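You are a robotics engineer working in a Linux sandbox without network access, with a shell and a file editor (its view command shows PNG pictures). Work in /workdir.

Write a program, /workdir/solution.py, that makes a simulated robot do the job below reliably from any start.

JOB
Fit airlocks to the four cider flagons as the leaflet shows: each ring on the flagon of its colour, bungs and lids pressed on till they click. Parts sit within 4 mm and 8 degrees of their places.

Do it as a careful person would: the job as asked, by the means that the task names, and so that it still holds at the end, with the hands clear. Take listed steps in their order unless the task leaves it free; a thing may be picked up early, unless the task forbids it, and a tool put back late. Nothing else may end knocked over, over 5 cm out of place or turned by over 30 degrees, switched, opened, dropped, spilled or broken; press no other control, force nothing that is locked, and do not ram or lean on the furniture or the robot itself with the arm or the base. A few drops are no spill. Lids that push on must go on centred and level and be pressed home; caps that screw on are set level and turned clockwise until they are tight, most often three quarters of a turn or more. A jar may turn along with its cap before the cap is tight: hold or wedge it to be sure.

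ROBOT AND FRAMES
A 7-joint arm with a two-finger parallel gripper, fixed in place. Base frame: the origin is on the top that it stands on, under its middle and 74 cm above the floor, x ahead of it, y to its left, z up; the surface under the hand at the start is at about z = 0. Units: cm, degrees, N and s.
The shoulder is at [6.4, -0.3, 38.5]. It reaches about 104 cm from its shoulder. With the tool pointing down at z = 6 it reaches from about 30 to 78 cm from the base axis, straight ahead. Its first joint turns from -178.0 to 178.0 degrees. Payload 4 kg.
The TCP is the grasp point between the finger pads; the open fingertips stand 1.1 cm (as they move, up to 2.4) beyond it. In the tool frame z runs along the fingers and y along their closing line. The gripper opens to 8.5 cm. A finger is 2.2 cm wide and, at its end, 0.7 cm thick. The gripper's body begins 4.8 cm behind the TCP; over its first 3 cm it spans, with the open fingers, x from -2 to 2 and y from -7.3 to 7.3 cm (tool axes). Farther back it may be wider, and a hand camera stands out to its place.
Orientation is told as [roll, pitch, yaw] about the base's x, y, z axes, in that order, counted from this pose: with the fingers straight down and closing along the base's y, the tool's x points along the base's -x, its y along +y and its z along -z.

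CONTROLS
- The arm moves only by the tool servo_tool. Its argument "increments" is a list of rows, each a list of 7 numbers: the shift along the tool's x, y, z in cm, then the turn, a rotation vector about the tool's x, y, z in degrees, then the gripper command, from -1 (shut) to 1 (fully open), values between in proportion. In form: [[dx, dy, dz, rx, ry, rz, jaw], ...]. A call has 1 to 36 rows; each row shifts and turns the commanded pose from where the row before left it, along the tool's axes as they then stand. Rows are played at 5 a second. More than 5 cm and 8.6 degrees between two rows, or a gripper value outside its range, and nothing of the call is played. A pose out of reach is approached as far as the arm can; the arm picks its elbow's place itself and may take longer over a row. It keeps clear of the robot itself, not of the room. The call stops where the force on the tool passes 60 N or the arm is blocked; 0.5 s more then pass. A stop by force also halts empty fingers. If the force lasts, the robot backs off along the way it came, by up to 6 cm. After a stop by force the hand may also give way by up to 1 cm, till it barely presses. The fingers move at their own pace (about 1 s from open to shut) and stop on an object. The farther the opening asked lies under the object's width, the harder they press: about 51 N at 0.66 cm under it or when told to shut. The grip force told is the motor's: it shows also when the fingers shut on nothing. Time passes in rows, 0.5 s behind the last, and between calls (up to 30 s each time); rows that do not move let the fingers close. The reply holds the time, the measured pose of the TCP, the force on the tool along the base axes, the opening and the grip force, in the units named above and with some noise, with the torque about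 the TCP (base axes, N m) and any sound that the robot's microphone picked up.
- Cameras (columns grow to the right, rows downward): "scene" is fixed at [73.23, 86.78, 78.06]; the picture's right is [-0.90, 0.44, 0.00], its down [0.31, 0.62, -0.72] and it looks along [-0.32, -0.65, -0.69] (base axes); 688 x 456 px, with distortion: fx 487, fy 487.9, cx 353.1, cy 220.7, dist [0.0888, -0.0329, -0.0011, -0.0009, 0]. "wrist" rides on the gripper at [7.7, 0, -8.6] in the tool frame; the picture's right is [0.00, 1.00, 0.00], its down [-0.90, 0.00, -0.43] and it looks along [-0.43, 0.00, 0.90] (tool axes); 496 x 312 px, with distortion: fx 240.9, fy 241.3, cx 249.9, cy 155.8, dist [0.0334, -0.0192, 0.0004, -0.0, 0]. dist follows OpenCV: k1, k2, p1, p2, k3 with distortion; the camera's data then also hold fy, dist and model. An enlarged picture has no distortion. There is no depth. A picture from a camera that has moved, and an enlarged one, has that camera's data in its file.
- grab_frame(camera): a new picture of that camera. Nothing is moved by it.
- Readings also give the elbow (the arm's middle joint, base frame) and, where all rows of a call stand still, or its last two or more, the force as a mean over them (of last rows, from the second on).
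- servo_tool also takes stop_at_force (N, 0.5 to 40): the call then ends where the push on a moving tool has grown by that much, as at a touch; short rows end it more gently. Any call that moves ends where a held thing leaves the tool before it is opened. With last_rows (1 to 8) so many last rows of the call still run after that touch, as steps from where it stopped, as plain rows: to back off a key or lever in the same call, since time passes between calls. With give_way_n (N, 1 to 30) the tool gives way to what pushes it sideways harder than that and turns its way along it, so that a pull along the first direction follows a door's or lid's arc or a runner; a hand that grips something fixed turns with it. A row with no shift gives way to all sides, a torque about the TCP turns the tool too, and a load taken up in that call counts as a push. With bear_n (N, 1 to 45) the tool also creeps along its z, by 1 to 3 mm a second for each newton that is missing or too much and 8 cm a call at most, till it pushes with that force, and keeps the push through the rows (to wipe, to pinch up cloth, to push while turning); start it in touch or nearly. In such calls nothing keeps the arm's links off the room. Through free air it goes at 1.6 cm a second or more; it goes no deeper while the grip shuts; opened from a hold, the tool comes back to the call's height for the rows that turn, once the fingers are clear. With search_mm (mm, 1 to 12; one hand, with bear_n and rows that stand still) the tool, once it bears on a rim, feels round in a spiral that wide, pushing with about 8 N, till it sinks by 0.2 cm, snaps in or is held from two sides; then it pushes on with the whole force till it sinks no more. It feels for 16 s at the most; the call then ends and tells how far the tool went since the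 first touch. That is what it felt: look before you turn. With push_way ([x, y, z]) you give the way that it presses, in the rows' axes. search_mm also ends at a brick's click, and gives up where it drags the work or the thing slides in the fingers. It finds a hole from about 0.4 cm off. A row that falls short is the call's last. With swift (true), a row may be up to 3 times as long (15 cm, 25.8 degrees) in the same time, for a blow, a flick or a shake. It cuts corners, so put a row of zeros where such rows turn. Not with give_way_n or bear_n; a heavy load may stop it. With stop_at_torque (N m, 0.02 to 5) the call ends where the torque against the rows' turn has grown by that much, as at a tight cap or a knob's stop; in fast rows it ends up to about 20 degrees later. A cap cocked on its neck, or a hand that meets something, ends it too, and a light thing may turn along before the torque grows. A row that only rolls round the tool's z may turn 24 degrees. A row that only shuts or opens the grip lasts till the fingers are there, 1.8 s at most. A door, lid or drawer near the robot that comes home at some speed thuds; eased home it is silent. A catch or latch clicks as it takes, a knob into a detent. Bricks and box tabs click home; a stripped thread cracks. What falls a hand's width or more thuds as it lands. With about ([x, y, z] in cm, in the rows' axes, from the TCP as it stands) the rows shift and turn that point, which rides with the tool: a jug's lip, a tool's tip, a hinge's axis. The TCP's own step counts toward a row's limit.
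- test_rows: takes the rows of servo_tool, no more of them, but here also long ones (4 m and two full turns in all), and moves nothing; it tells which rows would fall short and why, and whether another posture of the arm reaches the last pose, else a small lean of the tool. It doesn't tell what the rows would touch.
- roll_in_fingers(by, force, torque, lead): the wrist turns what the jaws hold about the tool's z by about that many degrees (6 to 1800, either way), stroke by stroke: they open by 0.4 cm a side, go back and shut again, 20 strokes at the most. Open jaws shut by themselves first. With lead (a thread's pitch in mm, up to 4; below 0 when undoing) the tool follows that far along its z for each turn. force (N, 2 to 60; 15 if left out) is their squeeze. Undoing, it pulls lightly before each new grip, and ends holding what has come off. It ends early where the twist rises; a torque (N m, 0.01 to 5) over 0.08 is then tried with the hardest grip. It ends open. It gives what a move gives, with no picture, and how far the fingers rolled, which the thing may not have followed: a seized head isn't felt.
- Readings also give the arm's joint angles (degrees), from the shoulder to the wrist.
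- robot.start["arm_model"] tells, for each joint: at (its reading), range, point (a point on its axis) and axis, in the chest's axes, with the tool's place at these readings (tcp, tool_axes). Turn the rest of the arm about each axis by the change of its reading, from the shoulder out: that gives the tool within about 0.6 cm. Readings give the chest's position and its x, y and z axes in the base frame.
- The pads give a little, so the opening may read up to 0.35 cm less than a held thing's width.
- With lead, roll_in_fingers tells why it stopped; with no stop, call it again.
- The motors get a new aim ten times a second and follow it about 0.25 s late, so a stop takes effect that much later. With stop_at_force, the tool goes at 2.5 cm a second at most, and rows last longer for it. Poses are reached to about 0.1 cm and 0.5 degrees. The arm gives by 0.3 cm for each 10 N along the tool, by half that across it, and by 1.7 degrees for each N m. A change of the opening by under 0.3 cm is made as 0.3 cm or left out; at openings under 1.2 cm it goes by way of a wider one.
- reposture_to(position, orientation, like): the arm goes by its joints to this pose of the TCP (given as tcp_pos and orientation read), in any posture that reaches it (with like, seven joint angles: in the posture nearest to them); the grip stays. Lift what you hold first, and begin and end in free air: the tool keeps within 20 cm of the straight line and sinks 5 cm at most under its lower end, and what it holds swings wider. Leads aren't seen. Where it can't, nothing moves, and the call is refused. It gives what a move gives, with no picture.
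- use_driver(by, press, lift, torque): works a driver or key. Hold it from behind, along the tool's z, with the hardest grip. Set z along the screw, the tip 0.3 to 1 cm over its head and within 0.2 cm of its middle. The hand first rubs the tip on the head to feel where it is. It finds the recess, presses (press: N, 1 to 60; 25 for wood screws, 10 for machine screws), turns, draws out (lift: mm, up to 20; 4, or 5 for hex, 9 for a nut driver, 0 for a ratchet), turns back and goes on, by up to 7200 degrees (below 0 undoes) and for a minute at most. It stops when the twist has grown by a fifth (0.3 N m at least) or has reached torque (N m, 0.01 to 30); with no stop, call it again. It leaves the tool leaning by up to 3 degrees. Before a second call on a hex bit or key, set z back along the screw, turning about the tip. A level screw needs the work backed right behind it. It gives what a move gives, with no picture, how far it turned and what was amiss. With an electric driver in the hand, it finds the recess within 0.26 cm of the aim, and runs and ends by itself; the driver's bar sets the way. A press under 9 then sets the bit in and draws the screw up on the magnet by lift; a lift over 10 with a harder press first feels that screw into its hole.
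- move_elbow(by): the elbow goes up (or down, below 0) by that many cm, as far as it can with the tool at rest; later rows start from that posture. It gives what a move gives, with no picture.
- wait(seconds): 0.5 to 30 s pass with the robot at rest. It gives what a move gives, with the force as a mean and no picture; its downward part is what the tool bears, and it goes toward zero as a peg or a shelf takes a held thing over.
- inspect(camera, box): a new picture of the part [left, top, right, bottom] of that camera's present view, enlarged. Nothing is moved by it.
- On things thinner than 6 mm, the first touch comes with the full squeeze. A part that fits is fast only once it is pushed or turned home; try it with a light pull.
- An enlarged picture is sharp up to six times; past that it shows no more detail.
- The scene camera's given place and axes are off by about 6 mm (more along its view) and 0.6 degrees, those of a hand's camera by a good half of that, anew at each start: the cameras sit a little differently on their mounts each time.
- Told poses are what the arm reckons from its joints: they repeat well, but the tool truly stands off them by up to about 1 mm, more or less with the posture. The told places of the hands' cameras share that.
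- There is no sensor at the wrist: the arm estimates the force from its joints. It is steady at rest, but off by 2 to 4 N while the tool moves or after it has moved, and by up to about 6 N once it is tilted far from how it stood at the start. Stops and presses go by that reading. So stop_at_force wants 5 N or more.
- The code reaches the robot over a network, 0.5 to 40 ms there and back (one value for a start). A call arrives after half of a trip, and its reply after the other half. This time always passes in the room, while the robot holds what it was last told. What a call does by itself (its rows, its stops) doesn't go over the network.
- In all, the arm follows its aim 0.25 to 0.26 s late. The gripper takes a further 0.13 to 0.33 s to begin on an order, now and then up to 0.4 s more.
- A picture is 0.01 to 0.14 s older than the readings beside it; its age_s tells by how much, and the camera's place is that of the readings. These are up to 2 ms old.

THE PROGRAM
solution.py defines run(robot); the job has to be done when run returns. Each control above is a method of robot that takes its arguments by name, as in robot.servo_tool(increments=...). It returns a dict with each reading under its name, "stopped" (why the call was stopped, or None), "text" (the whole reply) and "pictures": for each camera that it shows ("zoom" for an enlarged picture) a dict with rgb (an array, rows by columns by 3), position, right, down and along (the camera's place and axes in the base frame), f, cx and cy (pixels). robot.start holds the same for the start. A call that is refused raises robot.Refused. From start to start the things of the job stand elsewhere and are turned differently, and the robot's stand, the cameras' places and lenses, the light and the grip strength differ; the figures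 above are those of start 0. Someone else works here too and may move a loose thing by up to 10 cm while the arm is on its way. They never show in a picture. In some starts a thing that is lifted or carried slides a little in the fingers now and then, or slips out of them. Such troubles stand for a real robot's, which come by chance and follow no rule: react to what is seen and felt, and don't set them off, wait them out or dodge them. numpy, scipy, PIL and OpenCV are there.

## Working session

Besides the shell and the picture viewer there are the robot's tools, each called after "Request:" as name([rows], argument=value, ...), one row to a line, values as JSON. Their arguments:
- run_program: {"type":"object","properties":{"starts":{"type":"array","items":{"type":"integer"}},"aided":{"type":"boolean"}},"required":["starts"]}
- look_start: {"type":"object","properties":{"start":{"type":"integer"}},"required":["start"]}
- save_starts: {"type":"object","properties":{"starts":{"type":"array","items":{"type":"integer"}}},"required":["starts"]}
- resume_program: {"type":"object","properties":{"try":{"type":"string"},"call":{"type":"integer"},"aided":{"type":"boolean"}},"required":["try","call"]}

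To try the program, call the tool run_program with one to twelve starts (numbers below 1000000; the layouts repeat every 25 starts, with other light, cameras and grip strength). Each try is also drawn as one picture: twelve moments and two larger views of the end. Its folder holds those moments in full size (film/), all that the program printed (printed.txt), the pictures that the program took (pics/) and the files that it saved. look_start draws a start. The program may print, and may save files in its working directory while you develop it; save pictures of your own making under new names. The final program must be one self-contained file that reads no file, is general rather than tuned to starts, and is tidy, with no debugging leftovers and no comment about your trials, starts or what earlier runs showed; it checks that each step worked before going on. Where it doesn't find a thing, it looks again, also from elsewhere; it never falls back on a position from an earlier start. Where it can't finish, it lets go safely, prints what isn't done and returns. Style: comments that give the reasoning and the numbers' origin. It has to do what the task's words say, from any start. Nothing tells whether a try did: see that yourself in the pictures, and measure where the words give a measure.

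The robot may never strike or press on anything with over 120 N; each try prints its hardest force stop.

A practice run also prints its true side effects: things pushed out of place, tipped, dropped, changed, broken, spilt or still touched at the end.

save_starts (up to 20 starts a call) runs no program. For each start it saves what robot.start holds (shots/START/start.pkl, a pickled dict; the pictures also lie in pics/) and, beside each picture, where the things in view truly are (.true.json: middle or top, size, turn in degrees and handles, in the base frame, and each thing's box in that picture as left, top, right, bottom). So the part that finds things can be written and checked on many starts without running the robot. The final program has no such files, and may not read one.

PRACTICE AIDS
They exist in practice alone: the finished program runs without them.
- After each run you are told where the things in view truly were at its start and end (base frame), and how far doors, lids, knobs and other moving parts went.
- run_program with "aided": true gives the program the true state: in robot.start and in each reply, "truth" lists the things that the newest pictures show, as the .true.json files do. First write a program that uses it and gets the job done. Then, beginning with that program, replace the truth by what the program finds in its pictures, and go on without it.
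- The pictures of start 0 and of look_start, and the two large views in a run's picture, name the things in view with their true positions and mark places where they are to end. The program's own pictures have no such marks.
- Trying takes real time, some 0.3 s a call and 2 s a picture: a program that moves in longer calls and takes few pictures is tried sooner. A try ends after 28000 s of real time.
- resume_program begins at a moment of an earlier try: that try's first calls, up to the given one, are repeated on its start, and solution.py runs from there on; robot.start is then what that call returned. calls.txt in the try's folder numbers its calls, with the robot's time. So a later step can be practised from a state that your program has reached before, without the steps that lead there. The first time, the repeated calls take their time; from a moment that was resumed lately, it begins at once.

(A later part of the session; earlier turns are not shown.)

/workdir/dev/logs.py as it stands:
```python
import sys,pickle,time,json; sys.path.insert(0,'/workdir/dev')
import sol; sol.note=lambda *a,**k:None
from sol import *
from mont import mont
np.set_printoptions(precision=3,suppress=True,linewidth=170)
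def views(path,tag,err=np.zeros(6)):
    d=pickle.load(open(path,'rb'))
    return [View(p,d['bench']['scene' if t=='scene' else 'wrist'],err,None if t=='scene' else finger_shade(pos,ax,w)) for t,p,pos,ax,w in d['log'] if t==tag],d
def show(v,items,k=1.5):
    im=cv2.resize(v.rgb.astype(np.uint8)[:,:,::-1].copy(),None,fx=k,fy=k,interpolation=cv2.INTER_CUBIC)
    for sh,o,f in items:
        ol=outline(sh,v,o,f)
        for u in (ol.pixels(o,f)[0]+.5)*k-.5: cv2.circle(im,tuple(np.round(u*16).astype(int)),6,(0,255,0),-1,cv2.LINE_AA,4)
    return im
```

Request:
run_program(starts=[51,52,53,55,56,58,59,60,61,62], aided=true)

```text
start 51: the program ran to its end; ended at 1498 s after 596 calls; force stops 0; side effects: ca ring2 on the floor; picture: runs/014_start51/film.png
truly, at the start (base frame, cm): neck ring middle [45.4, -29.1, 0.6], turned -64.0 degrees; airlock cup middle [35.2, 35.4, 3.9], turned -24.0 degrees; float bell middle [71.7, 44.2, 1.7], turned -89.0 degrees; neck ring middle [28.5, 26.7, 0.6], turned -140.0 degrees; airlock cup middle [70.6, 13.0, 1.7], turned -42.0 degrees; float bell middle [56.5, -1.6, 1.7], turned 30.0 degrees; neck ring middle [40.6, 17.0, 0.6], turned -125.0 degrees; airlock cup middle [64.3, 9.1, 3.9], turned 16.0 degrees; float bell middle [33.6, -6.9, 1.7], turned -145.0 degrees; neck ring middle [39.6, -18.0, 0.6], turned -127.0 degrees; airlock cup middle [69.7, 5.7, 3.9], turned 155.0 degrees; float bell middle [34.3, 8.3, 1.7], turned 85.0 degrees; rubber bung middle [67.3, 32.3, 1.5], turned -48.0 degrees; airlock lid middle [53.0, -11.2, 0.7], turned 81.0 degrees; rubber bung middle [49.8, 28.3, 1.5], turned -71.0 degrees; airlock lid middle [24.0, -21.6, 0.7], turned 58.0 degrees
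truly, at the end (base frame, cm): neck ring middle [61.7, 22.1, 11.0], turned 26.0 degrees; airlock cup middle [41.6, 2.0, 15.1], turned -61.0 degrees; float bell middle [61.6, 22.0, 16.3], turned -139.0 degrees; airlock cup middle [70.6, 13.0, 1.7], turned -42.0 degrees; float bell middle [48.3, 8.7, 16.3], turned 39.0 degrees; neck ring middle [48.3, 8.7, 11.0], turned -126.0 degrees; airlock cup middle [61.6, 22.0, 15.1], turned 15.0 degrees; float bell middle [32.9, -6.4, 1.1], turned -81.0 degrees; neck ring middle [41.7, 2.1, 11.0], turned -75.0 degrees; airlock cup middle [48.3, 8.7, 15.1], turned 169.0 degrees; float bell middle [41.6, 2.0, 16.3], turned 83.0 degrees; rubber bung middle [48.3, 8.7, 12.4], turned -64.0 degrees; airlock lid middle [41.6, 2.0, 18.9], turned 122.0 degrees; rubber bung middle [61.6, 22.0, 12.4], turned -115.0 degrees; airlock lid middle [61.6, 22.0, 18.9], turned 95.0 degrees; rubber bung middle [41.6, 2.1, 12.4], turned -73.0 degrees
No ring for the blue flagon is to be found.
Not done on the blue flagon: ring, bung, cup, bell, lid

start 52: the program ran to its end; ended at 1553 s after 680 calls; force stops 0; side effects: none; picture: runs/014_start52/film.png
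truly, at the start (base frame, cm): neck ring middle [8.3, -27.8, 0.6], turned 21.0 degrees; airlock cup middle [41.0, 4.8, 3.9], turned 38.0 degrees; float bell middle [45.2, -30.9, 1.7], turned 4.0 degrees; neck ring middle [-11.9, -37.5, 0.6], turned -168.0 degrees; airlock cup middle [44.4, -12.0, 3.9], turned 156.0 degrees; float bell middle [34.1, -42.9, 1.7], turned -136.0 degrees; neck ring middle [25.8, -41.4, 0.6], turned -136.0 degrees; airlock cup middle [42.2, -39.2, 3.9], turned 12.0 degrees; float bell middle [44.3, -6.2, 1.7], turned 36.0 degrees; neck ring middle [7.8, -15.7, 0.6], turned 86.0 degrees; airlock cup middle [76.4, -27.2, 3.9], turned -99.0 degrees; float bell middle [35.8, -13.5, 1.7], turned -145.0 degrees; rubber bung middle [48.2, 6.2, 1.5], turned -113.0 degrees; airlock lid middle [6.0, -36.4, 0.7], turned 122.0 degrees; rubber bung middle [50.0, -38.2, 1.5], turned 0.0 degrees; airlock lid middle [16.1, -35.3, 0.7], turned -34.0 degrees
truly, at the end (base frame, cm): neck ring middle [49.1, -22.9, 11.0], turned 88.0 degrees; airlock cup middle [30.3, -23.0, 15.1], turned 1.0 degrees; float bell middle [49.1, -22.9, 16.3], turned -40.0 degrees; neck ring middle [39.8, -23.0, 11.0], turned -41.0 degrees; airlock cup middle [39.7, -23.0, 15.1], turned 140.0 degrees; float bell middle [21.0, -23.0, 16.3], turned -111.0 degrees; neck ring middle [30.3, -23.0, 11.0], turned -102.0 degrees; airlock cup middle [49.1, -23.0, 15.1], turned 44.0 degrees; float bell middle [39.7, -23.0, 16.3], turned 72.0 degrees; neck ring middle [21.0, -23.0, 11.0], turned 41.0 degrees; airlock cup middle [20.9, -23.0, 15.1], turned 17.0 degrees; float bell middle [30.2, -23.0, 16.3], turned -154.0 degrees; rubber bung middle [30.3, -23.0, 12.4], turned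 -120.0 degrees; airlock lid middle [39.7, -23.0, 18.9], turned -177.0 degrees; rubber bung middle [39.7, -23.0, 12.4], turned 16.0 degrees; airlock lid middle [20.9, -23.0, 18.9], turned 26.0 degrees

start 53: the program ran to its end; ended at 1518 s after 620 calls; force stops 0; side effects: none; picture: runs/014_start53/film.png
truly, at the start (base frame, cm): neck ring middle [35.1, -14.5, 0.6], turned 176.0 degrees; airlock cup middle [64.8, 8.4, 3.9], turned 128.0 degrees; float bell middle [66.9, 43.8, 1.7], turned -131.0 degrees; neck ring middle [35.7, 15.8, 0.6], turned 166.0 degrees; airlock cup middle [54.1, 40.0, 3.9], turned -172.0 degrees; float bell middle [41.2, 24.8, 1.7], turned -28.0 degrees; neck ring middle [30.7, -30.8, 0.6], turned -81.0 degrees; airlock cup middle [67.7, 33.8, 1.7], turned 22.0 degrees; float bell middle [55.2, 28.7, 1.7], turned -131.0 degrees; neck ring middle [57.6, 0.1, 0.6], turned 168.0 degrees; airlock cup middle [47.4, 29.7, 3.9], turned 52.0 degrees; float bell middle [50.0, -4.3, 1.7], turned 57.0 degrees; rubber bung middle [66.4, 50.1, 1.5], turned 56.0 degrees; airlock lid middle [54.6, -8.2, 0.7], turned 30.0 degrees; rubber bung middle [68.8, -2.5, 1.5], turned 93.0 degrees; airlock lid middle [27.4, -4.3, 0.7], turned -32.0 degrees
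truly, at the end (base frame, cm): neck ring middle [26.8, -19.2, 0.6], turned 177.0 degrees; airlock cup middle [55.0, 15.3, 15.1], turned 120.0 degrees; float bell middle [41.8, 2.1, 16.3], turned 95.0 degrees; neck ring middle [55.0, 15.3, 11.0], turned 122.0 degrees; airlock cup middle [41.7, 2.0, 15.1], turned 159.0 degrees; float bell middle [48.4, 8.7, 16.3], turned -73.0 degrees; neck ring middle [48.3, 8.7, 11.0], turned -28.0 degrees; airlock cup middle [67.7, 33.8, 1.7], turned 22.0 degrees; float bell middle [54.8, 15.2, 16.3], turned 167.0 degrees; neck ring middle [41.7, 2.0, 11.0], turned -176.0 degrees; airlock cup middle [48.3, 8.7, 15.1], turned 30.0 degrees; float bell middle [50.2, -1.2, 1.1], turned 0.0 degrees; rubber bung middle [41.6, 2.1, 12.4], turned 94.0 degrees; airlock lid middle [55.0, 15.3, 18.9], turned 53.0 degrees; rubber bung middle [48.3, 8.7, 12.4], turned 114.0 degrees; airlock lid middle [41.7, 2.0, 18.9], turned -40.0 degrees
No ring for the red flagon is to be found.
Not done on the red flagon: ring, bung, cup, bell, lid

start 55: the program ran to its end; ended at 1579 s after 692 calls; force stops 0; side effects: none; picture: runs/014_start55/film.png
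truly, at the start (base frame, cm): neck ring middle [43.0, -14.9, 0.6], turned 125.0 degrees; airlock cup middle [84.6, 3.5, 3.9], turned -156.0 degrees; float bell middle [28.9, 16.9, 1.7], turned -14.0 degrees; neck ring middle [21.4, -17.5, 0.6], turned 176.0 degrees; airlock cup middle [54.3, -0.8, 3.9], turned 55.0 degrees; float bell middle [53.9, 20.4, 1.7], turned -56.0 degrees; neck ring middle [17.4, 2.9, 0.6], turned -87.0 degrees; airlock cup middle [75.9, 25.7, 1.7], turned 134.0 degrees; float bell middle [47.8, -20.4, 1.7], turned -51.0 degrees; neck ring middle [14.1, -29.8, 0.6], turned 28.0 degrees; airlock cup middle [60.5, -5.3, 3.9], turned -152.0 degrees; float bell middle [43.3, -5.9, 1.7], turned 152.0 degrees; rubber bung middle [58.2, 31.9, 1.5], turned -145.0 degrees; airlock lid middle [19.6, -7.8, 0.7], turned 66.0 degrees; rubber bung middle [48.2, 31.2, 1.5], turned 103.0 degrees; airlock lid middle [49.3, -8.9, 0.7], turned 176.0 degrees
truly, at the end (base frame, cm): neck ring middle [51.1, 11.4, 11.0], turned 132.0 degrees; airlock cup middle [31.1, -8.5, 15.1], turned -82.0 degrees; float bell middle [44.5, 4.7, 16.3], turned -56.0 degrees; neck ring middle [44.3, 4.7, 11.0], turned -113.0 degrees; airlock cup middle [37.7, -1.9, 15.1], turned 12.0 degrees; float bell middle [31.2, -8.7, 16.3], turned -110.0 degrees; neck ring middle [37.7, -1.9, 11.0], turned -103.0 degrees; airlock cup middle [44.4, 4.7, 15.1], turned 151.0 degrees; float bell middle [50.9, 11.4, 16.3], turned 161.0 degrees; neck ring middle [31.0, -8.5, 11.0], turned 96.0 degrees; airlock cup middle [51.0, 11.4, 15.1], turned -163.0 degrees; float bell middle [37.5, -1.8, 16.3], turned -177.0 degrees; rubber bung middle [37.7, -1.9, 12.4], turned -91.0 degrees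; airlock lid middle [51.0, 11.4, 18.9], turned -70.0 degrees; rubber bung middle [51.0, 11.4, 12.4], turned 78.0 degrees; airlock lid middle [44.4, 4.7, 18.9], turned -141.0 degrees

start 56: the program ran to its end; ended at 2210 s after 733 calls; force stops 60, the hardest at 82 N; side effects: ca lid2 on the floor; picture: runs/014_start56/film.png
truly, at the start (base frame, cm): neck ring middle [37.4, 16.8, 0.6], turned 179.0 degrees; airlock cup middle [72.2, 39.8, 3.9], turned 75.0 degrees; float bell middle [26.4, -14.8, 1.7], turned 26.0 degrees; neck ring middle [16.5, -9.5, 0.6], turned -130.0 degrees; airlock cup middle [62.2, 42.0, 3.9], turned -145.0 degrees; float bell middle [51.7, -19.1, 1.7], turned -155.0 degrees; neck ring middle [21.1, -17.8, 0.6], turned -128.0 degrees; airlock cup middle [52.5, 23.2, 3.9], turned 4.0 degrees; float bell middle [60.5, 23.9, 1.7], turned 164.0 degrees; neck ring middle [21.1, -32.3, 0.6], turned -166.0 degrees; airlock cup middle [80.8, 9.6, 3.9], turned -27.0 degrees; float bell middle [47.6, -21.0, 1.7], turned 152.0 degrees; rubber bung middle [62.8, 3.5, 1.5], turned -135.0 degrees; airlock lid middle [21.3, 12.3, 0.7], turned 87.0 degrees; rubber bung middle [42.7, 31.6, 1.5], turned -154.0 degrees; airlock lid middle [47.9, -8.3, 0.7], turned 123.0 degrees
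truly, at the end (base frame, cm): neck ring middle [54.6, 14.9, 11.0], turned 157.0 degrees; airlock cup middle [34.6, -5.0, 15.1], turned 131.0 degrees; float bell middle [48.0, 8.4, 16.3], turned -18.0 degrees; neck ring middle [47.8, 8.1, 11.0], turned -118.0 degrees; airlock cup middle [41.2, 1.6, 15.1], turned -161.0 degrees; float bell middle [34.3, -5.0, 16.3], turned -133.0 degrees; neck ring middle [41.2, 1.6, 11.0], turned -128.0 degrees; airlock cup middle [47.9, 8.3, 15.1], turned -71.0 degrees; float bell middle [54.7, 15.0, 16.3], turned 132.0 degrees; neck ring middle [34.6, -5.0, 11.0], turned -145.0 degrees; airlock cup middle [54.5, 14.9, 15.1], turned 51.0 degrees; float bell middle [41.2, 1.6, 16.3], turned -161.0 degrees; rubber bung middle [34.6, -5.0, 12.4], turned -135.0 degrees; airlock lid middle [41.2, 1.6, 18.9], turned 34.0 degrees; rubber bung middle [41.2, 1.6, 12.4], turned 176.0 degrees; airlock lid middle [819.3, 304.8, -72.0], turned -166.0 degrees
Not done on the blue flagon: lid

start 58: the program ran to its end; ended at 1282 s after 595 calls; force stops 0; side effects: none; picture: runs/014_start58/film.png
truly, at the start (base frame, cm): neck ring middle [53.3, -13.3, 0.6], turned 137.0 degrees; airlock cup middle [76.5, 43.4, 3.9], turned 72.0 degrees; float bell middle [73.1, 6.2, 1.7], turned 81.0 degrees; neck ring middle [19.3, -3.5, 0.6], turned -166.0 degrees; airlock cup middle [62.1, 5.8, 3.9], turned -138.0 degrees; float bell middle [67.6, 2.6, 1.7], turned 0.0 degrees; neck ring middle [45.7, 25.2, 0.6], turned 104.0 degrees; airlock cup middle [49.4, 33.6, 3.9], turned 136.0 degrees; float bell middle [57.0, 36.3, 1.7], turned -157.0 degrees; neck ring middle [46.8, -23.4, 0.6], turned 97.0 degrees; airlock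 cup middle [67.7, 33.6, 3.9], turned -34.0 degrees; float bell middle [40.7, -8.2, 1.7], turned 16.0 degrees; rubber bung middle [61.1, 40.0, 1.5], turned -99.0 degrees; airlock lid middle [40.1, -16.2, 0.7], turned -110.0 degrees; rubber bung middle [68.2, 42.5, 1.5], turned -179.0 degrees; airlock lid middle [24.6, -22.7, 0.7], turned -43.0 degrees
truly, at the end (base frame, cm): neck ring middle [61.7, 22.0, 11.0], turned -156.0 degrees; airlock cup middle [41.7, 2.1, 15.1], turned 124.0 degrees; float bell middle [54.9, 15.4, 16.3], turned 99.0 degrees; neck ring middle [55.0, 15.3, 11.0], turned -46.0 degrees; airlock cup middle [61.6, 22.0, 15.1], turned 50.0 degrees; float bell middle [48.3, 8.7, 16.3], turned 14.0 degrees; neck ring middle [48.4, 8.7, 11.0], turned 134.0 degrees; airlock cup middle [55.0, 15.4, 15.1], turned 61.0 degrees; float bell middle [61.6, 22.0, 16.3], turned 140.0 degrees; neck ring middle [41.7, 2.0, 11.0], turned 150.0 degrees; airlock cup middle [48.3, 8.7, 15.1], turned -48.0 degrees; float bell middle [41.8, 2.1, 16.3], turned 77.0 degrees; rubber bung middle [61.6, 22.0, 12.4], turned -84.0 degrees; airlock lid middle [61.6, 22.0, 18.9], turned -43.0 degrees; rubber bung middle [41.6, 2.1, 12.4], turned 176.0 degrees; airlock lid middle [41.7, 2.1, 18.9], turned -7.0 degrees

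start 59: the program ran to its end; ended at 1989 s after 758 calls; force stops 0; side effects: none; picture: runs/014_start59/film.png
truly, at the start (base frame, cm): neck ring middle [33.9, -4.2, 0.6], turned 146.0 degrees; airlock cup middle [83.7, 29.2, 3.9], turned 21.0 degrees; float bell middle [48.0, 11.0, 1.7], turned -86.0 degrees; neck ring middle [44.2, -24.6, 0.6], turned 138.0 degrees; airlock cup middle [37.1, 43.3, 3.9], turned -108.0 degrees; float bell middle [26.1, 30.4, 1.7], turned -27.0 degrees; neck ring middle [21.0, 14.3, 0.6], turned -83.0 degrees; airlock cup middle [40.8, 30.5, 3.9], turned -43.0 degrees; float bell middle [24.2, 23.2, 1.7], turned -177.0 degrees; neck ring middle [31.2, -13.5, 0.6], turned 28.0 degrees; airlock cup middle [53.8, 8.6, 3.9], turned -143.0 degrees; float bell middle [45.4, 6.8, 1.7], turned 164.0 degrees; rubber bung middle [47.8, 47.6, 1.5], turned -33.0 degrees; airlock lid middle [14.4, 5.7, 0.7], turned 28.0 degrees; rubber bung middle [53.7, 43.4, 1.5], turned -143.0 degrees; airlock lid middle [54.5, -0.3, 0.7], turned 12.0 degrees
truly, at the end (base frame, cm): neck ring middle [54.6, 29.1, 11.0], turned 109.0 degrees; airlock cup middle [79.9, 30.2, 1.7], turned 104.0 degrees; float bell middle [54.5, 28.9, 16.3], turned -66.0 degrees; neck ring middle [48.0, 22.4, 11.0], turned -173.0 degrees; airlock cup middle [47.9, 22.4, 15.1], turned -101.0 degrees; float bell middle [47.8, 22.4, 16.3], turned -54.0 degrees; neck ring middle [41.3, 15.8, 11.0], turned -136.0 degrees; airlock cup middle [41.2, 15.8, 15.1], turned -117.0 degrees; float bell middle [41.2, 15.9, 16.3], turned 135.0 degrees; neck ring middle [34.7, 9.1, 11.0], turned 50.0 degrees; airlock cup middle [54.5, 29.1, 15.1], turned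 -72.0 degrees; float bell middle [52.1, 8.2, 1.1], turned 76.0 degrees; rubber bung middle [54.5, 29.1, 12.4], turned -54.0 degrees; airlock lid middle [47.9, 22.4, 18.9], turned 36.0 degrees; rubber bung middle [41.2, 15.8, 12.4], turned -113.0 degrees; airlock lid middle [63.5, 25.0, 0.7], turned 105.0 degrees
Not done on the green flagon: cup, bell, lid

start 60: the program ran to its end; ended at 2001 s after 830 calls; force stops 0; side effects: none; picture: runs/014_start60/film.png
truly, at the start (base frame, cm): neck ring middle [47.9, -25.4, 0.6], turned -149.0 degrees; airlock cup middle [73.2, 42.9, 3.9], turned 109.0 degrees; float bell middle [38.8, 18.5, 1.7], turned 108.0 degrees; neck ring middle [37.1, 26.7, 0.6], turned 111.0 degrees; airlock cup middle [56.5, 52.4, 3.9], turned -135.0 degrees; float bell middle [52.2, 2.4, 1.7], turned 83.0 degrees; neck ring middle [30.1, 22.3, 0.6], turned -141.0 degrees; airlock cup middle [86.9, 24.3, 3.9], turned -111.0 degrees; float bell middle [52.3, -4.9, 1.7], turned -103.0 degrees; neck ring middle [40.9, -15.0, 0.6], turned 76.0 degrees; airlock cup middle [63.6, 40.9, 3.9], turned 147.0 degrees; float bell middle [41.2, 36.2, 1.7], turned -152.0 degrees; rubber bung middle [54.3, 42.4, 1.5], turned -64.0 degrees; airlock lid middle [37.8, -4.7, 0.7], turned -28.0 degrees; rubber bung middle [65.4, 17.5, 1.5], turned -169.0 degrees; airlock lid middle [28.8, -10.6, 0.7], turned -46.0 degrees
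truly, at the end (base frame, cm): neck ring middle [61.6, 29.0, 11.0], turned -50.0 degrees; airlock cup middle [71.9, 42.9, 3.9], turned 106.0 degrees; float bell middle [37.4, 20.1, 1.7], turned 76.0 degrees; neck ring middle [55.0, 22.4, 11.0], turned 93.0 degrees; airlock cup middle [55.0, 22.4, 15.1], turned -150.0 degrees; float bell middle [48.5, 15.8, 16.3], turned 99.0 degrees; neck ring middle [48.4, 15.8, 11.0], turned -111.0 degrees; airlock cup middle [61.6, 29.1, 15.1], turned -23.0 degrees; float bell middle [61.6, 29.0, 16.3], turned 129.0 degrees; neck ring middle [41.7, 9.1, 11.0], turned 114.0 degrees; airlock cup middle [48.3, 15.8, 15.1], turned 137.0 degrees; float bell middle [55.1, 22.4, 16.3], turned -168.0 degrees; rubber bung middle [31.8, 33.3, 1.5], turned 152.0 degrees; airlock lid middle [55.0, 22.4, 18.9], turned -36.0 degrees; rubber bung middle [48.3, 15.8, 12.4], turned 160.0 degrees; airlock lid middle [48.3, 15.8, 18.9], turned -23.0 degrees
Not done on the green flagon: bung, cup, bell, lid

start 61: the program ran to its end; ended at 1409 s after 616 calls; force stops 0; side effects: none; picture: runs/014_start61/film.png
truly, at the start (base frame, cm): neck ring middle [23.4, -37.0, 0.6], turned -84.0 degrees; airlock cup middle [35.9, 25.5, 3.9], turned -56.0 degrees; float bell middle [63.3, 27.4, 1.7], turned 74.0 degrees; neck ring middle [35.3, -24.2, 0.6], turned -12.0 degrees; airlock cup middle [72.5, 29.2, 3.9], turned -172.0 degrees; float bell middle [20.2, -11.8, 1.7], turned 160.0 degrees; neck ring middle [28.6, -18.2, 0.6], turned 143.0 degrees; airlock cup middle [53.2, 26.5, 3.9], turned 117.0 degrees; float bell middle [33.7, 15.5, 1.7], turned 19.0 degrees; neck ring middle [22.0, -1.2, 0.6], turned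 -8.0 degrees; airlock cup middle [49.7, 33.0, 3.9], turned -155.0 degrees; float bell middle [41.5, -16.7, 1.7], turned -4.0 degrees; rubber bung middle [53.9, 36.8, 1.5], turned -41.0 degrees; airlock lid middle [15.9, 9.3, 0.7], turned -90.0 degrees; rubber bung middle [42.8, 21.7, 1.5], turned 91.0 degrees; airlock lid middle [49.3, -8.5, 0.7], turned -29.0 degrees
truly, at the end (base frame, cm): neck ring middle [51.1, 11.4, 11.0], turned -61.0 degrees; airlock cup middle [37.7, -1.9, 15.1], turned -124.0 degrees; float bell middle [51.1, 11.3, 16.3], turned 49.0 degrees; neck ring middle [44.3, 4.8, 11.0], turned -26.0 degrees; airlock cup middle [44.3, 4.8, 15.1], turned 51.0 degrees; float bell middle [31.2, -8.5, 16.3], turned -135.0 degrees; neck ring middle [37.8, -1.9, 11.0], turned -105.0 degrees; airlock cup middle [31.1, -8.6, 15.1], turned 79.0 degrees; float bell middle [44.3, 4.8, 16.3], turned -22.0 degrees; neck ring middle [31.1, -8.5, 11.0], turned -90.0 degrees; airlock cup middle [51.0, 11.4, 15.1], turned -161.0 degrees; float bell middle [37.9, -2.0, 16.3], turned 5.0 degrees; rubber bung middle [31.0, -8.6, 12.4], turned -85.0 degrees; airlock lid middle [44.3, 4.8, 18.9], turned -45.0 degrees; rubber bung middle [44.3, 4.7, 12.4], turned 75.0 degrees; airlock lid middle [37.7, -1.9, 18.9], turned -37.0 degrees

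start 62: the program ran to its end; ended at 2942 s after 1114 calls; force stops 0; side effects: none; picture: runs/014_start62/film.png
truly, at the start (base frame, cm): neck ring middle [43.1, -13.8, 0.6], turned 50.0 degrees; airlock cup middle [51.7, 26.8, 3.9], turned -70.0 degrees; float bell middle [47.5, 18.4, 1.7], turned 1.0 degrees; airlock cup middle [57.7, -7.5, 3.9], turned -36.0 degrees; float bell middle [64.2, -3.3, 1.7], turned 98.0 degrees; neck ring middle [31.5, -24.4, 0.6], turned -168.0 degrees; airlock cup middle [77.3, 2.2, 3.9], turned 102.0 degrees; float bell middle [54.4, -0.1, 1.7], turned 159.0 degrees; neck ring middle [33.7, -33.4, 0.6], turned 135.0 degrees; airlock cup middle [69.5, 19.9, 3.9], turned -130.0 degrees; float bell middle [37.6, -17.7, 1.7], turned -56.0 degrees; rubber bung middle [42.5, 24.0, 1.5], turned -13.0 degrees; airlock lid middle [42.5, -24.0, 0.7], turned 37.0 degrees; rubber bung middle [49.6, -8.5, 1.5], turned 10.0 degrees; airlock lid middle [15.2, -27.5, 0.7], turned 111.0 degrees; rubber bung middle [30.5, 19.3, 1.5], turned 25.0 degrees
truly, at the end (base frame, cm): neck ring middle [8.9, 11.7, 0.6], turned -94.0 degrees; airlock cup middle [34.1, -5.5, 15.1], turned -99.0 degrees; float bell middle [34.0, -5.6, 16.3], turned 151.0 degrees; neck ring middle [40.8, 1.2, 11.0], turned 45.0 degrees; airlock cup middle [40.8, 1.2, 15.1], turned -73.0 degrees; float bell middle [40.8, 1.2, 16.3], turned 100.0 degrees; neck ring middle [34.2, -5.5, 11.0], turned -137.0 degrees; airlock cup middle [81.1, 6.5, 1.7], turned 89.0 degrees; float bell middle [27.7, -12.1, 16.3], turned 22.0 degrees; neck ring middle [27.5, -12.3, 11.0], turned -136.0 degrees; airlock cup middle [27.5, -12.1, 15.1], turned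 54.0 degrees; float bell middle [33.9, -5.0, 19.6], turned 39.0 degrees; rubber bung middle [48.3, 25.0, 1.5], turned 5.0 degrees; airlock lid middle [42.5, -24.0, 0.7], turned 37.0 degrees; rubber bung middle [40.8, 1.2, 12.4], turned 74.0 degrees; airlock lid middle [27.5, -12.1, 18.9], turned 171.0 degrees
No ring for the red flagon is to be found.
No bell for the yellow flagon is to be found.
Not done on the yellow flagon: bell, lid
Not done on the red flagon: ring, bung, cup, bell, lid
```

```bash
cd /workdir; grep -c DROP runs/014_start*/dev.txt | tr '\n' ' '; echo; echo == 56; grep -n -m1 -B14 -A12 "STOP" runs/014_start56/dev.txt | cut -c1-260
```

```text
runs/014_start51/dev.txt:2 runs/014_start52/dev.txt:5 runs/014_start53/dev.txt:2 runs/014_start55/dev.txt:7 runs/014_start56/dev.txt:2 runs/014_start58/dev.txt:3 runs/014_start59/dev.txt:9 runs/014_start60/dev.txt:10 runs/014_start61/dev.txt:5 runs/014_start62/dev.txt:5 
== 56
225-[1458|163] STRAIGHTEN [46.86 13.72 15.71] [46.86 13.72 15.71] ['stops so far: 11, the hardest at 79 N', 'stopped in row 23: the force on the tool passed its limit at 63 N (the readings are from after the stop); the commanded pose is now the measured one']
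226-[1472|163] TROUBLE the arm doesn't reach its pose [46.85 13.77 15.54] ['stops so far: 12, the hardest at 79 N', 'stopped in row 23: the force on the tool passed its limit at 61 N (the readings are from after the stop); the commanded pose is now the measure
227-[1472|163] plan lid [48.01  8.19 19.28] 11.74 1.0 inf
228-[1472|163] move lid [48.01  8.19 19.28] 11.74 67.99
229-[1493|163] STRAIGHTEN [46.22 13.29 16.2 ] [46.22 13.29 16.2 ] ['stops so far: 13, the hardest at 79 N', 'stopped in row 2: the force on the tool passed its limit at 73 N (the readings are from after the stop); the commanded pose is now the measured one']
230-[1505|163] STRAIGHTEN [46.34 13.37 16.12] [46.34 13.37 16.12] ['stops so far: 14, the hardest at 79 N', 'stopped in row 19: the force on the tool passed its limit at 70 N (the readings are from after the stop); the commanded pose is now the measured one']
231-[1516|163] TROUBLE the arm doesn't reach its pose [46.32 13.43 16.09] ['stops so far: 15, the hardest at 79 N', 'stopped in row 19: the force on the tool passed its limit at 68 N (the readings are from after the stop); the commanded pose is now the measure
232-[1516|163] plan lid [48.01  8.19 19.28] 11.74 1.0 inf
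233-[1516|163] move lid [48.01  8.19 19.28] 11.74 67.3
234-[1539|163] STRAIGHTEN [46.26 13.34 16.12] [46.26 13.34 16.12] ['stops so far: 16, the hardest at 79 N', 'stopped in row 2: the force on the tool passed its limit at 73 N (the readings are from after the stop); the commanded pose is now the measured one']
235-[1553|163] STRAIGHTEN [46.14 13.48 15.93] [46.14 13.48 15.93] ['stops so far: 17, the hardest at 79 N', 'stopped in row 23: the force on the tool passed its limit at 73 N (the readings are from after the stop); the commanded pose is now the measured one']
236-[1567|163] TROUBLE the arm doesn't reach its pose [46.19 13.35 16.05] ['stops so far: 18, the hardest at 79 N', 'stopped in row 23: the force on the tool passed its limit at 72 N (the readings are from after the stop); the commanded pose is now the measure
237-[1567|163] plan lid [48.01  8.19 19.28] 11.74 1.0 inf
238-[1567|163] move lid [48.01  8.19 19.28] 11.74 67.98
239:[1585|163] STOP stopped in row 19: the force on the tool passed its limit at 60 N (the [49.47 13.94 14.34] [ 2.7 -0.6  0.8] ['_p', 'pick', 'travel', 'fly', 'follow']
240-[1585|163] STRAIGHTEN [49.47 13.94 14.34] [49.47 13.94 14.34] ['stops so far: 19, the hardest at 79 N', 'stopped in row 19: the force on the tool passed its limit at 60 N (the readings are from after the stop); the commanded pose is now the measured one']
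241-[1594|163] STRAIGHTEN [44.59 12.03 16.59] [44.59 12.03 16.59] ['stops so far: 20, the hardest at 82 N', 'stopped in row 20: the force on the tool passed its limit at 82 N (the readings are from after the stop); the commanded pose is now the measured one']
242-[1605|163] TROUBLE the arm doesn't reach its pose [44.65 12.02 16.73] ['stops so far: 21, the hardest at 82 N', 'stopped in row 20: the force on the tool passed its limit at 82 N (the readings are from after the stop); the commanded pose is now the measure
243-[1605|163] plan lid [48.01  8.19 19.28] 11.74 1.0 inf
244-[1605|163] move lid [48.01  8.19 19.28] 11.74 67.2
245-[1628|163] STRAIGHTEN [43.57 12.39 15.79] [43.57 12.39 15.79] ['stops so far: 22, the hardest at 82 N', 'stopped in row 2: the force on the tool passed its limit at 74 N (the readings are from after the stop); the commanded pose is now the measured one']
246-[1643|163] STRAIGHTEN [44.38 12.08 16.28] [44.38 12.08 16.28] ['stops so far: 23, the hardest at 82 N', 'stopped in row 25: the force on the tool passed its limit at 79 N (the readings are from after the stop); the commanded pose is now the measured one']
247-[1658|163] TROUBLE the arm doesn't reach its pose [44.47 12.   16.32] ['stops so far: 24, the hardest at 82 N', 'stopped in row 25: the force on the tool passed its limit at 68 N (the readings are from after the stop); the commanded pose is now the measure
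248-[1658|163] plan lid [48.01  8.19 19.28] 11.74 1.0 inf
249-[1658|163] move lid [48.01  8.19 19.28] 11.74 66.27
250-[1674|163] STRAIGHTEN [46.24 13.22 16.12] [46.24 13.22 16.12] ['stops so far: 25, the hardest at 82 N', 'stopped in row 6: the force on the tool passed its limit at 69 N (the readings are from after the stop); the commanded pose is now the measured one']
251-[1688|163] STRAIGHTEN [46.91 13.52 15.94] [46.91 13.52 15.94] ['stops so far: 26, the hardest at 82 N', 'stopped in row 23: the force on the tool passed its limit at 67 N (the readings are from after the stop); the commanded pose is now the measured one']
```

```bash
cd /workdir && echo == 53; grep -n -m1 -B3 -A14 "DROP red ring" runs/014_start53/dev.txt | cut -c1-220; grep -n "examine red" runs/014_start53/dev.txt | cut -c1-200 | head; echo == 60;  grep -n "DROP\|TROUBLE" runs/014_start60/dev.txt | cut -c1-170 | head -24
```

```text
== 53
8:[142|22] examine red ring [ 26.58 -19.45   0.6 ] 0.0 0.89 -> [ 26.6  -19.37   0.77] 4.6 0.43 TRUE ring 0.31 0
49:[346|54] examine red ring [ 26.62 -19.49   0.6 ] 0.0 0.9 -> [ 26.71 -19.3    1.24] 14.97 0.46 TRUE ring 0.65 0
== 60
8:[150|17] DROP red ring from [-33.0, -19.0, 12.0] [('ring', [-33.9, -21.1, 1.2], 14)]
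9:[156|17] TROUBLE the part has left the fingers [ 41.43 -17.97  12.01] []
22:[237|29] DROP blue ring from [-5.0, 16.0, 12.0] [('ring', [-4.8, 15.7, 0.6], 0)]
23:[243|29] TROUBLE the part has left the fingers [37.1  26.52 12.16] []
36:[315|41] DROP green ring from [-32.0, -17.0, 12.0] [('ring', [-31.4, -17.5, 0.6], 0)]
37:[321|41] TROUBLE the part has left the fingers [ 41.02 -14.9   12.12] []
92:[652|81] DROP bung from [18.0, 15.0, 14.0] [('bung', [18.1, 14.5, 1.5], 0)]
93:[657|81] TROUBLE the part has left the fingers [54.34 42.31 13.85] []
99:[690|88] DROP bung from [13.0, 13.0, 14.0] [('bung', [19.6, 13.6, 1.5], 180)]
100:[696|88] TROUBLE the part has left the fingers [51.72 37.17 13.95] []
107:[744|95] DROP bung from [19.0, 14.0, 13.0] [('bung', [19.9, 13.6, 1.5], 180)]
108:[750|95] TROUBLE the part has left the fingers [55.07 42.88 12.55] []
116:[793|103] TROUBLE there is no place to put the bung down [55.19 43.01 12.47] []
124:[862|111] TROUBLE there is no place to put the bung down [26.31 31.03 12.53] []
134:[932|120] TROUBLE there is no place to put the bung down [28.72 30.75 12.49] []
166:[1179|152] TROUBLE there is no place to put the bung down [32.58 32.82 12.45] []
205:[1475|189] DROP cup from [30.0, 3.0, 17.0] [('cup', [31.1, 2.6, 3.9], 0)]
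206:[1480|189] TROUBLE the part has left the fingers [70.9  42.6  16.97] []
211:[1508|195] DROP cup from [23.0, 16.0, 17.0] [('cup', [31.1, 2.6, 3.9], 0), ('cup', [24.1, 17.0, 3.9], 0)]
212:[1514|195] TROUBLE the part has left the fingers [56.45 46.87 17.05] []
243:[1680|219] DROP bell from [-8.0, 11.0, 14.0] [('bell', [-9.4, 10.8, 1.7], 0)]
244:[1686|219] TROUBLE the part has left the fingers [38.06 20.97 14.19] []
255:[1738|226] DROP bell from [0.0, -18.0, 14.0] [('bell', [-9.4, 10.8, 1.7], 0), ('bell', [-4.3, -19.1, 1.1], 90)]
256:[1745|226] TROUBLE the part has left the fingers [64.42  6.85 14.09] []
```

```bash
cd /workdir && echo == 56; awk '/DROP lid/{f=1} f' runs/014_start56/dev.txt | head -32 | cut -c1-210; grep -n "stops so far: 1," runs/014_start56/dev.txt | cut -c1-300 | head -3
```

```text
== 56
208:[1307|163] STRAIGHTEN [46.56 13.33 16.06] [46.56 13.33 16.06] ['heard: pop', 'stops so far: 1, the hardest at 69 N', 'stopped in row 28: the force on the tool passed its limit at 69 N (the readings are from after the stop); the commanded pose is now the measured one']
```

```bash
cd /workdir && sed -n 107,124p runs/014_start60/dev.txt | cut -c1-190; sed -n 164,180p runs/014_start60/dev.txt | cut -c1-190; cat dev/v2.py; python3 dev/v2.py 4 014:53:19,20,21,22
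```

```text
[744|95] DROP bung from [19.0, 14.0, 13.0] [('bung', [19.9, 13.6, 1.5], 180)]
[750|95] TROUBLE the part has left the fingers [55.07 42.88 12.55] []
[750|95] search [55.07 42.88  0.  ]
[761|100] examine bung [56.06 42.72  1.45] 0.0 0.93 -> [56.11 42.73  1.45] 179.78 0.67 TRUE bung 0.09 180
[761|100] plan bung [56.11 42.73  1.45] 179.78 0.67 inf
[761|100] move bung [56.11 42.73  1.45] 179.78 87.57
[780|102] hover bung [56.11 42.72  2.9 ] [ 0.08  0.03 -0.  ] [ 0.  0. -1.] 0.75
[791|102] grip None [0.71 0.   0.71] [ 0.05 -0.01 -0.07] 3.2 16.9 [-2.6  0.6 -0.4]
[793|103] held bung [ 0.1   0.14 -0.24] 1.03 0.76 3.2
[793|103] TROUBLE there is no place to put the bung down [55.19 43.01 12.47] []
[793|104] held bung [-0.  0.  0.] 0.07 0.75 3.2
[829|108] examine bung [27.06 30.45  1.45] 0.0 0.84 -> [27.08 30.48  1.45] 179.81 0.69 TRUE bung 0.12 180
[829|108] plan bung [27.08 30.48  1.45] 179.81 0.69 inf
[829|108] move bung [27.08 30.48  1.45] 179.81 87.62
[849|110] hover bung [27.08 30.48  2.9 ] [ 0.14 -0.08  0.  ] [ 0. -0. -1.] 0.79
[860|110] grip None [0.71 0.   0.71] [-0.11  0.17  0.05] 3.16 13.9 [-1.9  1.3  0.2]
[862|111] held bung [ 0.11  0.1  -0.34] 0.72 0.86 3.16
[862|111] TROUBLE there is no place to put the bung down [26.31 31.03 12.53] []
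[1177|151] grip None [0.71 0.   0.71] [-0.03 -0.03 -0.08] 3.24 17.4 [0.6 1.  0. ]
[1179|152] held bung [ 0.13  0.06 -0.28] 0.49 0.69 3.24
[1179|152] TROUBLE there is no place to put the bung down [32.58 32.82 12.45] []
[1179|153] held bung [-0.01 -0.    0.02] 0.26 0.67 3.24
[1217|157] examine bung [27.49 30.69  1.45] 0.0 0.84 -> [27.5  30.7   1.45] 179.7 0.69 TRUE bung 0.15 180
[1217|157] plan bung [27.5  30.7   1.45] 179.7 0.69 inf
[1217|157] move bung [27.5  30.7   1.45] 179.7 87.63
[1236|159] hover bung [27.5  30.71  2.9 ] [ 0.09 -0.1  -0.  ] [-0.   -0.01 -1.  ] 0.78
[1246|159] grip None [0.71 0.   0.71] [-0.17 -0.08  0.09] 3.16 16.1 [-1.3  2.2  1.3]
[1249|160] held bung [ 0.06  0.14 -0.26] 0.71 0.83 3.16
[1253|161] held bung [ 0.02 -0.05 -0.05] 0.11 0.86 3.16
[1263|161] put down [37.5  27.61  2.9 ] 180.0 [-0.14 -0.1   0.12]
[1279|165] examine bung [37.43 27.46  1.45] 180.0 0.92 -> [37.4  27.42  1.45] 179.86 0.63 TRUE bung 0.05 180
[1279|165] plan bung [37.4  27.42  1.45] 179.86 0.63 inf
[1279|165] move bung [37.4  27.42  1.45] 179.86 87.84
[1302|167] hover bung [37.4  27.41  2.9 ] [ 0.14 -0.04 -0.  ] [ 0.  0. -1.] 0.77
[1312|167] grip None [0.71 0.   0.71] [-0.04 -0.13  0.14] 3.24 16.1 [-1.6  2.2 -0.1]
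import sys; sys.path.insert(0,'/workdir/dev')
from logs import *
# v2.py COLS run:start:idx,idx ...
ims=[]
for a in sys.argv[2:]:
    r,s,idx=a.split(':'); d=pickle.load(open(f'runs/{r}_start{s}/log.pkl','rb'))
    for i in map(int,idx.split(',')):
        t,p,pos,ax,w=d['log'][i-1]
        im=np.ascontiguousarray(p['rgb'][:,:,::-1]); cv2.putText(im,f's{s} {i} {t}',(3,14),0,.5,(0,255,255),1); ims.append(im)
mont(ims,'/tmp/m.png',int(sys.argv[1]))
```

View /tmp/m.png

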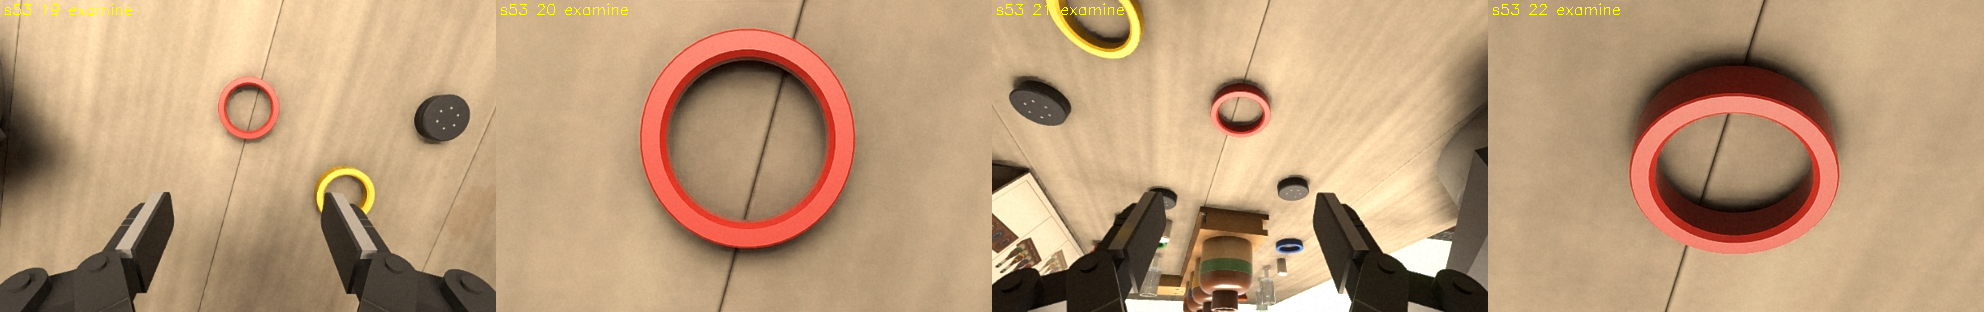

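```bash
cd /workdir && sed -n 188,209p runs/014_start56/dev.txt | cut -c1-210; echo; grep -n "DROP\|TROUBLE" runs/014_start59/dev.txt | cut -c1-150 | head -40
```

```text
[1206|153] fitted lid [-0.03 -0.02  0.39] [ 0.2  -0.04  0.98] 0.99
[1206|153] TROUBLE the lid isn't home [48.61  5.41 30.33] []
[1206|153] plan lid [47.64 -7.88  0.65] 0.0 0.93 1.39
[1214|155] hover lid [47.77 -7.94 -0.  ] [-0.23  0.02 -0.  ] [ 0. -0.  1.] 0.89 1.27 0.0
[1224|155] grip None [ 0.  0. -1.] [-0.02  0.    0.11] 4.09 22.1 [ 0.5 -1.3  4.7]
[1235|156] target 4 -1.5 [-0.    0.02  0.  ] 0.94
[1237|157] held lid [-0.01  0.1  -0.07] 0.08 0.85 4.09
[1241|157] down stop [ 0.04 -0.04  0.4 ] [ 3.5 -2.3  2.6] 4.09 6
[1245|158] target 4 -1.5 [-0.   -0.01  0.  ] 0.95
[1247|159] held lid [-0.07 -0.02  0.01] 6.97 0.8 4.09
[1252|159] down stop [ 0.08 -0.02  0.4 ] [ 2.7 -0.3  2. ] 4.09 6
[1256|160] target 4 -1.5 [0.02 0.02 0.01] 0.93
[1258|161] held lid [-0.11 -0.01 -0.02] 5.69 0.84 4.09
[1263|161] down None [-0.03  0.01 -0.08] [-0.2 -1.3  7.8] 4.09 6
[1266|162] fitted lid [-0.01  0.01  0.02] [ 0. -0.  1.] 0.97
[1281|162] press 0 [-0.06 -0.02 -0.05] 17.9 1 top 19.52 None
[1285|163] fitted lid [-0.08  0.02 -0.07] [ 0. -0.  1.] 0.97
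[1285|163] plan lid [48.01  8.19 19.28] 11.74 1.0 inf
[1285|163] move lid [48.01  8.19 19.28] 11.74 66.82
[1307|163] HEARD heard: pop [46.56 13.33 16.06]
[1307|163] STRAIGHTEN [46.56 13.33 16.06] [46.56 13.33 16.06] ['heard: pop', 'stops so far: 1, the hardest at 69 N', 'stopped in row 28: the force on the tool passed its limit at 69 N (the readings are from aft
[1311|163] HEARD heard: thud, thud [46.68 13.   41.85]

14:[171|21] DROP red ring from [-1.0, -15.0, 12.0] [('ring', [-12.2, -14.1, 0.6], 0)]
15:[178|21] TROUBLE the part has left the fingers [54.53  7.6  12.34] []
21:[218|28] DROP blue ring from [-31.0, -31.0, 12.0] [('ring', [-31.2, -30.9, 0.6], 0)]
22:[225|28] TROUBLE the part has left the fingers [ 44.08 -24.61  12.17] []
69:[524|63] DROP bung from [-5.0, -11.0, 14.0] [('bell', [-11.4, -8.7, 1.7], 0)]
70:[532|63] TROUBLE the part has left the fingers [48.82  7.94 14.03] []
75:[558|70] TROUBLE there is less room round the bung than it seemed [49.25  5.41 13.52] []
104:[763|87] DROP cup from [7.0, -16.0, 16.0] [('cup', [16.4, -15.5, 1.7], 90)]
105:[770|87] TROUBLE the part has left the fingers [60.38 12.98 16.39] []
131:[911|104] DROP cup from [12.0, 11.0, 17.0] [('cup', [11.1, 10.8, 3.9], 0), ('cup', [16.4, -15.5, 1.7], 90)]
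132:[916|104] TROUBLE the part has left the fingers [45.43 35.52 16.64] []
162:[1109|129] DROP cup from [31.0, -22.0, 17.0] [('cup', [29.0, -25.3, 1.7], 90)]
163:[1114|129] TROUBLE the part has left the fingers [81.91 25.32 16.9 ] []
169:[1152|136] DROP cup from [24.0, -24.0, 32.0] [('cup', [33.0, -17.0, 1.7], 90)]
170:[1158|136] TROUBLE the part has left the fingers [78.87 18.93 32.05] []
175:[1169|141] TROUBLE the fingers can't get at the cup [78.88 26.37 14.54] []
179:[1192|145] TROUBLE the fingers can't get at the cup [78.86 26.35 14.48] []
183:[1214|149] TROUBLE the fingers can't get at the cup [78.88 26.28 14.49] []
187:[1238|153] TROUBLE the fingers can't get at the cup [78.93 26.29 14.44] []
191:[1261|157] TROUBLE the fingers can't get at the cup [78.85 26.3  14.48] []
195:[1286|161] TROUBLE the fingers can't get at the cup [78.8  26.34 14.5 ] []
199:[1310|165] TROUBLE the fingers can't get at the cup [78.79 26.3  14.45] []
203:[1335|169] TROUBLE the fingers can't get at the cup [78.82 26.25 14.51] []
207:[1360|173] TROUBLE the fingers can't get at the cup [78.8  26.28 14.45] []
211:[1385|177] TROUBLE the fingers can't get at the cup [78.81 26.34 14.48] []
215:[1410|181] TROUBLE the fingers can't get at the cup [78.85 26.28 14.47] []
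219:[1435|185] TROUBLE the fingers can't get at the cup [78.9  26.24 14.46] []
223:[1460|189] TROUBLE the fingers can't get at the cup [78.82 26.23 14.49] []
227:[1484|193] TROUBLE the fingers can't get at the cup [78.83 26.32 14.46] []
231:[1508|197] TROUBLE the fingers can't get at the cup [78.86 26.25 14.49] []
235:[1532|201] TROUBLE the fingers can't get at the cup [78.88 26.21 14.41] []
257:[1692|221] DROP bell from [-1.0, -12.0, 14.0] [('bell', [-2.2, -13.1, 1.1], 90)]
258:[1698|221] TROUBLE the part has left the fingers [52.16 10.23 14.16] []
292:[1915|246] DROP lid from [14.0, -11.0, 23.0] [('bell', [-2.2, -13.2, 1.1], 90), ('lid', [17.8, -9.3, 0.7], 180)]
293:[1923|246] TROUBLE the part has left the fingers [62.33 21.26 23.32] []
```

```bash
cd /workdir && grep -n "bell" runs/014_start62/dev.txt | grep -v "^.*search" | cut -c1-170 | sed -n 1,48p; echo; sed -n 171,175p runs/014_start59/dev.txt | cut -c1-170; sed -n 180,188p runs/014_start56/dev.txt | cut -c1-170
```

```text
151:[1013|137] DROP bung from [24.0, 5.0, 14.0] [('bell', [22.3, 8.9, 1.1], 90), ('bung', [26.9, 11.4, 1.5], 180)]
198:[1280|168] examine bell [77.52  1.01  1.07] 90.0 0.65 -> [77.35  2.73  1.65] 0.13 0.29 TRUE cup 2.31 0
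222:[1430|188] plan bell [64.14 -3.34  1.65] 0.0 1.23 1.26
223:[1437|190] hover bell [64.14 -3.34  0.  ] [-0.08  0.04  0.  ] [0. 0. 1.] 0.98 0.0 0.0
226:[1461|192] held bell [ 0.01  0.07 -0.04] 0.31 0.85 2.08
228:[1470|193] fitted bell [0.01 0.03 0.07] [0. 0. 1.] 0.98
229:[1470|193] plan bell [ 37.54 -17.73   1.65] 0.0 1.18 1.29
230:[1476|195] hover bell [ 37.54 -17.73  -0.  ] [-0.13  0.08  0.  ] [-0. -0.  1.] 0.98 0.0 0.0
232:[1491|196] TROUBLE the fingers didn't get the bell [ 37.45 -17.69  14.39] []
234:[1505|200] examine bell [46.73 19.9   1.07] 90.0 0.99 -> [46.8  19.85  1.08] 89.56 0.74 TRUE bell 0.05 90
235:[1505|200] plan bell [46.8  19.85  1.08] 89.56 0.74 12.52
236:[1512|202] hover bell [46.47 18.23  1.06] [-0.01 -0.    0.  ] [0.2  0.98 0.01] 0.67 -0.23 -1.13
238:[1538|203] held bell [-0.38  0.12  1.24] 11.26 0.52 2.08
239:[1538|203] held bell [ 0.34  0.15 -0.13] 3.74 0.52 2.08
241:[1549|204] fitted bell 0.0
242:[1549|204] TROUBLE the bell isn't home [33.31 -4.06 28.71] []
244:[1567|208] examine bell [ 46.37 -14.81   1.65] 0.0 1.31 -> [ 46.43 -14.84   1.65] 0.19 0.99 TRUE bell 0.08 0
245:[1567|208] plan bell [ 46.43 -14.84   1.65] 0.19 0.99 1.14
246:[1574|210] hover bell [ 46.43 -14.85   0.  ] [-0.12 -0.02  0.  ] [0. 0. 1.] 0.99 0.0 0.0
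249:[1595|212] held bell [ 0.01  0.07 -0.07] 0.42 0.83 2.12
252:[1606|214] held bell [-0.03 -0.01 -0.03] 0.29 0.86 2.12
255:[1619|216] held bell [0.   0.02 0.03] 0.09 0.86 2.12
258:[1630|218] held bell [-0.   -0.01  0.01] 0.18 0.81 2.12
260:[1639|219] fitted bell [0.06 0.05 0.02] [-0.   -0.01  1.  ] 0.4
261:[1639|219] TROUBLE the bell isn't home [34.16 -5.33 29.79] []
269:[1664|222] plan bell [54.81  0.7   1.65] 0.0 0.8 1.5
270:[1674|224] hover bell [54.81  0.7  -0.  ] [ 0.09 -0.03  0.  ] [-0. -0.  1.] 0.99 0.0 0.0
273:[1696|226] held bell [ 0.09  0.14 -0.11] 0.37 0.66 2.08
277:[1708|228] held bell [-0.05  0.08  0.53] 13.36 0.81 2.08
280:[1725|230] held bell [-0.21 -0.07 -0.05] 0.68 0.81 2.08
283:[1736|232] held bell [0.01 0.01 0.05] 0.36 0.87 2.08
285:[1742|232] TROUBLE the bell doesn't go on [35.27 -5.66 28.18] []
286:[1742|233] held bell [ 0.01 -0.01 -0.01] 0.38 0.83 2.08
287:[1755|234] held bell [0.04 0.07 0.02] 0.16 0.79 2.08
289:[1768|235] fitted bell 0.0
291:[1780|239] examine bell [ 25.96 -35.61   1.65] 0.0 1.29 -> [ 25.96 -35.68   1.65] 0.04 0.99 TRUE bell 0.1 0
299:[1812|246] examine bell [13.68 12.4   1.65] 180.0 1.03 -> [13.59 12.32  1.65] 179.89 0.91 TRUE bell 0.22 180
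300:[1812|246] plan bell [13.59 12.32  1.65] 179.89 0.91 inf
301:[1812|246] plan bell [ 25.96 -35.68   1.65] 0.04 0.99 1.96
302:[1830|248] hover bell [ 25.96 -35.68   0.  ] [-0.1   0.07  0.  ] [0. 0. 1.] 0.98 0.0 0.0
305:[1855|250] held bell [ 0.08 -0.05 -0.07] 0.11 0.74 2.12
307:[1865|251] fitted bell [0.07 0.12 0.09] [-0.03 -0.01  1.  ] 0.32
308:[1865|251] TROUBLE the bell isn't home [34.03 -5.62 29.85] []
316:[1884|254] plan bell [13.59 12.32  1.65] 179.89 0.91 inf
317:[1884|254] move bell [13.59 12.32  1.65] 179.89 39.38
318:[1898|256] hover bell [13.59 12.32  3.3 ] [-0.11  0.01  0.  ] [-0.  0. -1.] 0.71 0.28 -0.67
320:[1911|257] held bell [ 0.19 -0.08 -0.35] 1.0 0.89 2.12
321:[1911|257] TROUBLE there is no place to put the bell down [15.1  12.11 12.52] []

[1158|136] search [78.87 18.93  0.  ]
[1169|141] examine cup [79.81 30.19  1.7 ] 90.0 1.06 -> [79.82 30.15  1.71] 89.68 0.73 TRUE cup 0.09 90
[1169|141] plan cup [79.82 30.15  1.71] 89.68 0.73 inf
[1169|141] move cup [79.82 30.15  1.71] 89.68 inf
[1169|141] TROUBLE the fingers can't get at the cup [78.88 26.37 14.54] []
[1160|146] plan lid [61.38 -4.3   0.65] 0.0 0.98 0.84
[1165|148] hover lid [61.31 -4.18 -0.  ] [-0.04 -0.11 -0.  ] [-0.  0.  1.] 0.95 1.39 0.0
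[1175|148] grip None [ 0.  0. -1.] [-0.01 -0.07  0.07] 4.03 22.9 [ 1.2 -0.8  3.6]
[1184|149] target 4 -1.5 [ 0.06 -0.01  0.  ] 0.84
[1186|150] held lid [-0.04  0.1  -0.08] 0.03 0.85 4.03
[1191|150] down stop [ 0.1  -0.06  0.3 ] [ 1.7 -0.3  3.4] 4.03 6
[1194|151] fitted lid [-0.03 -0.02  0.39] [ 0.2  -0.04  0.98] 0.99
[1198|152] fitted lid [-0.03 -0.02  0.39] [ 0.2  -0.04  0.98] 0.99
[1206|153] fitted lid [-0.03 -0.02  0.39] [ 0.2  -0.04  0.98] 0.99
```

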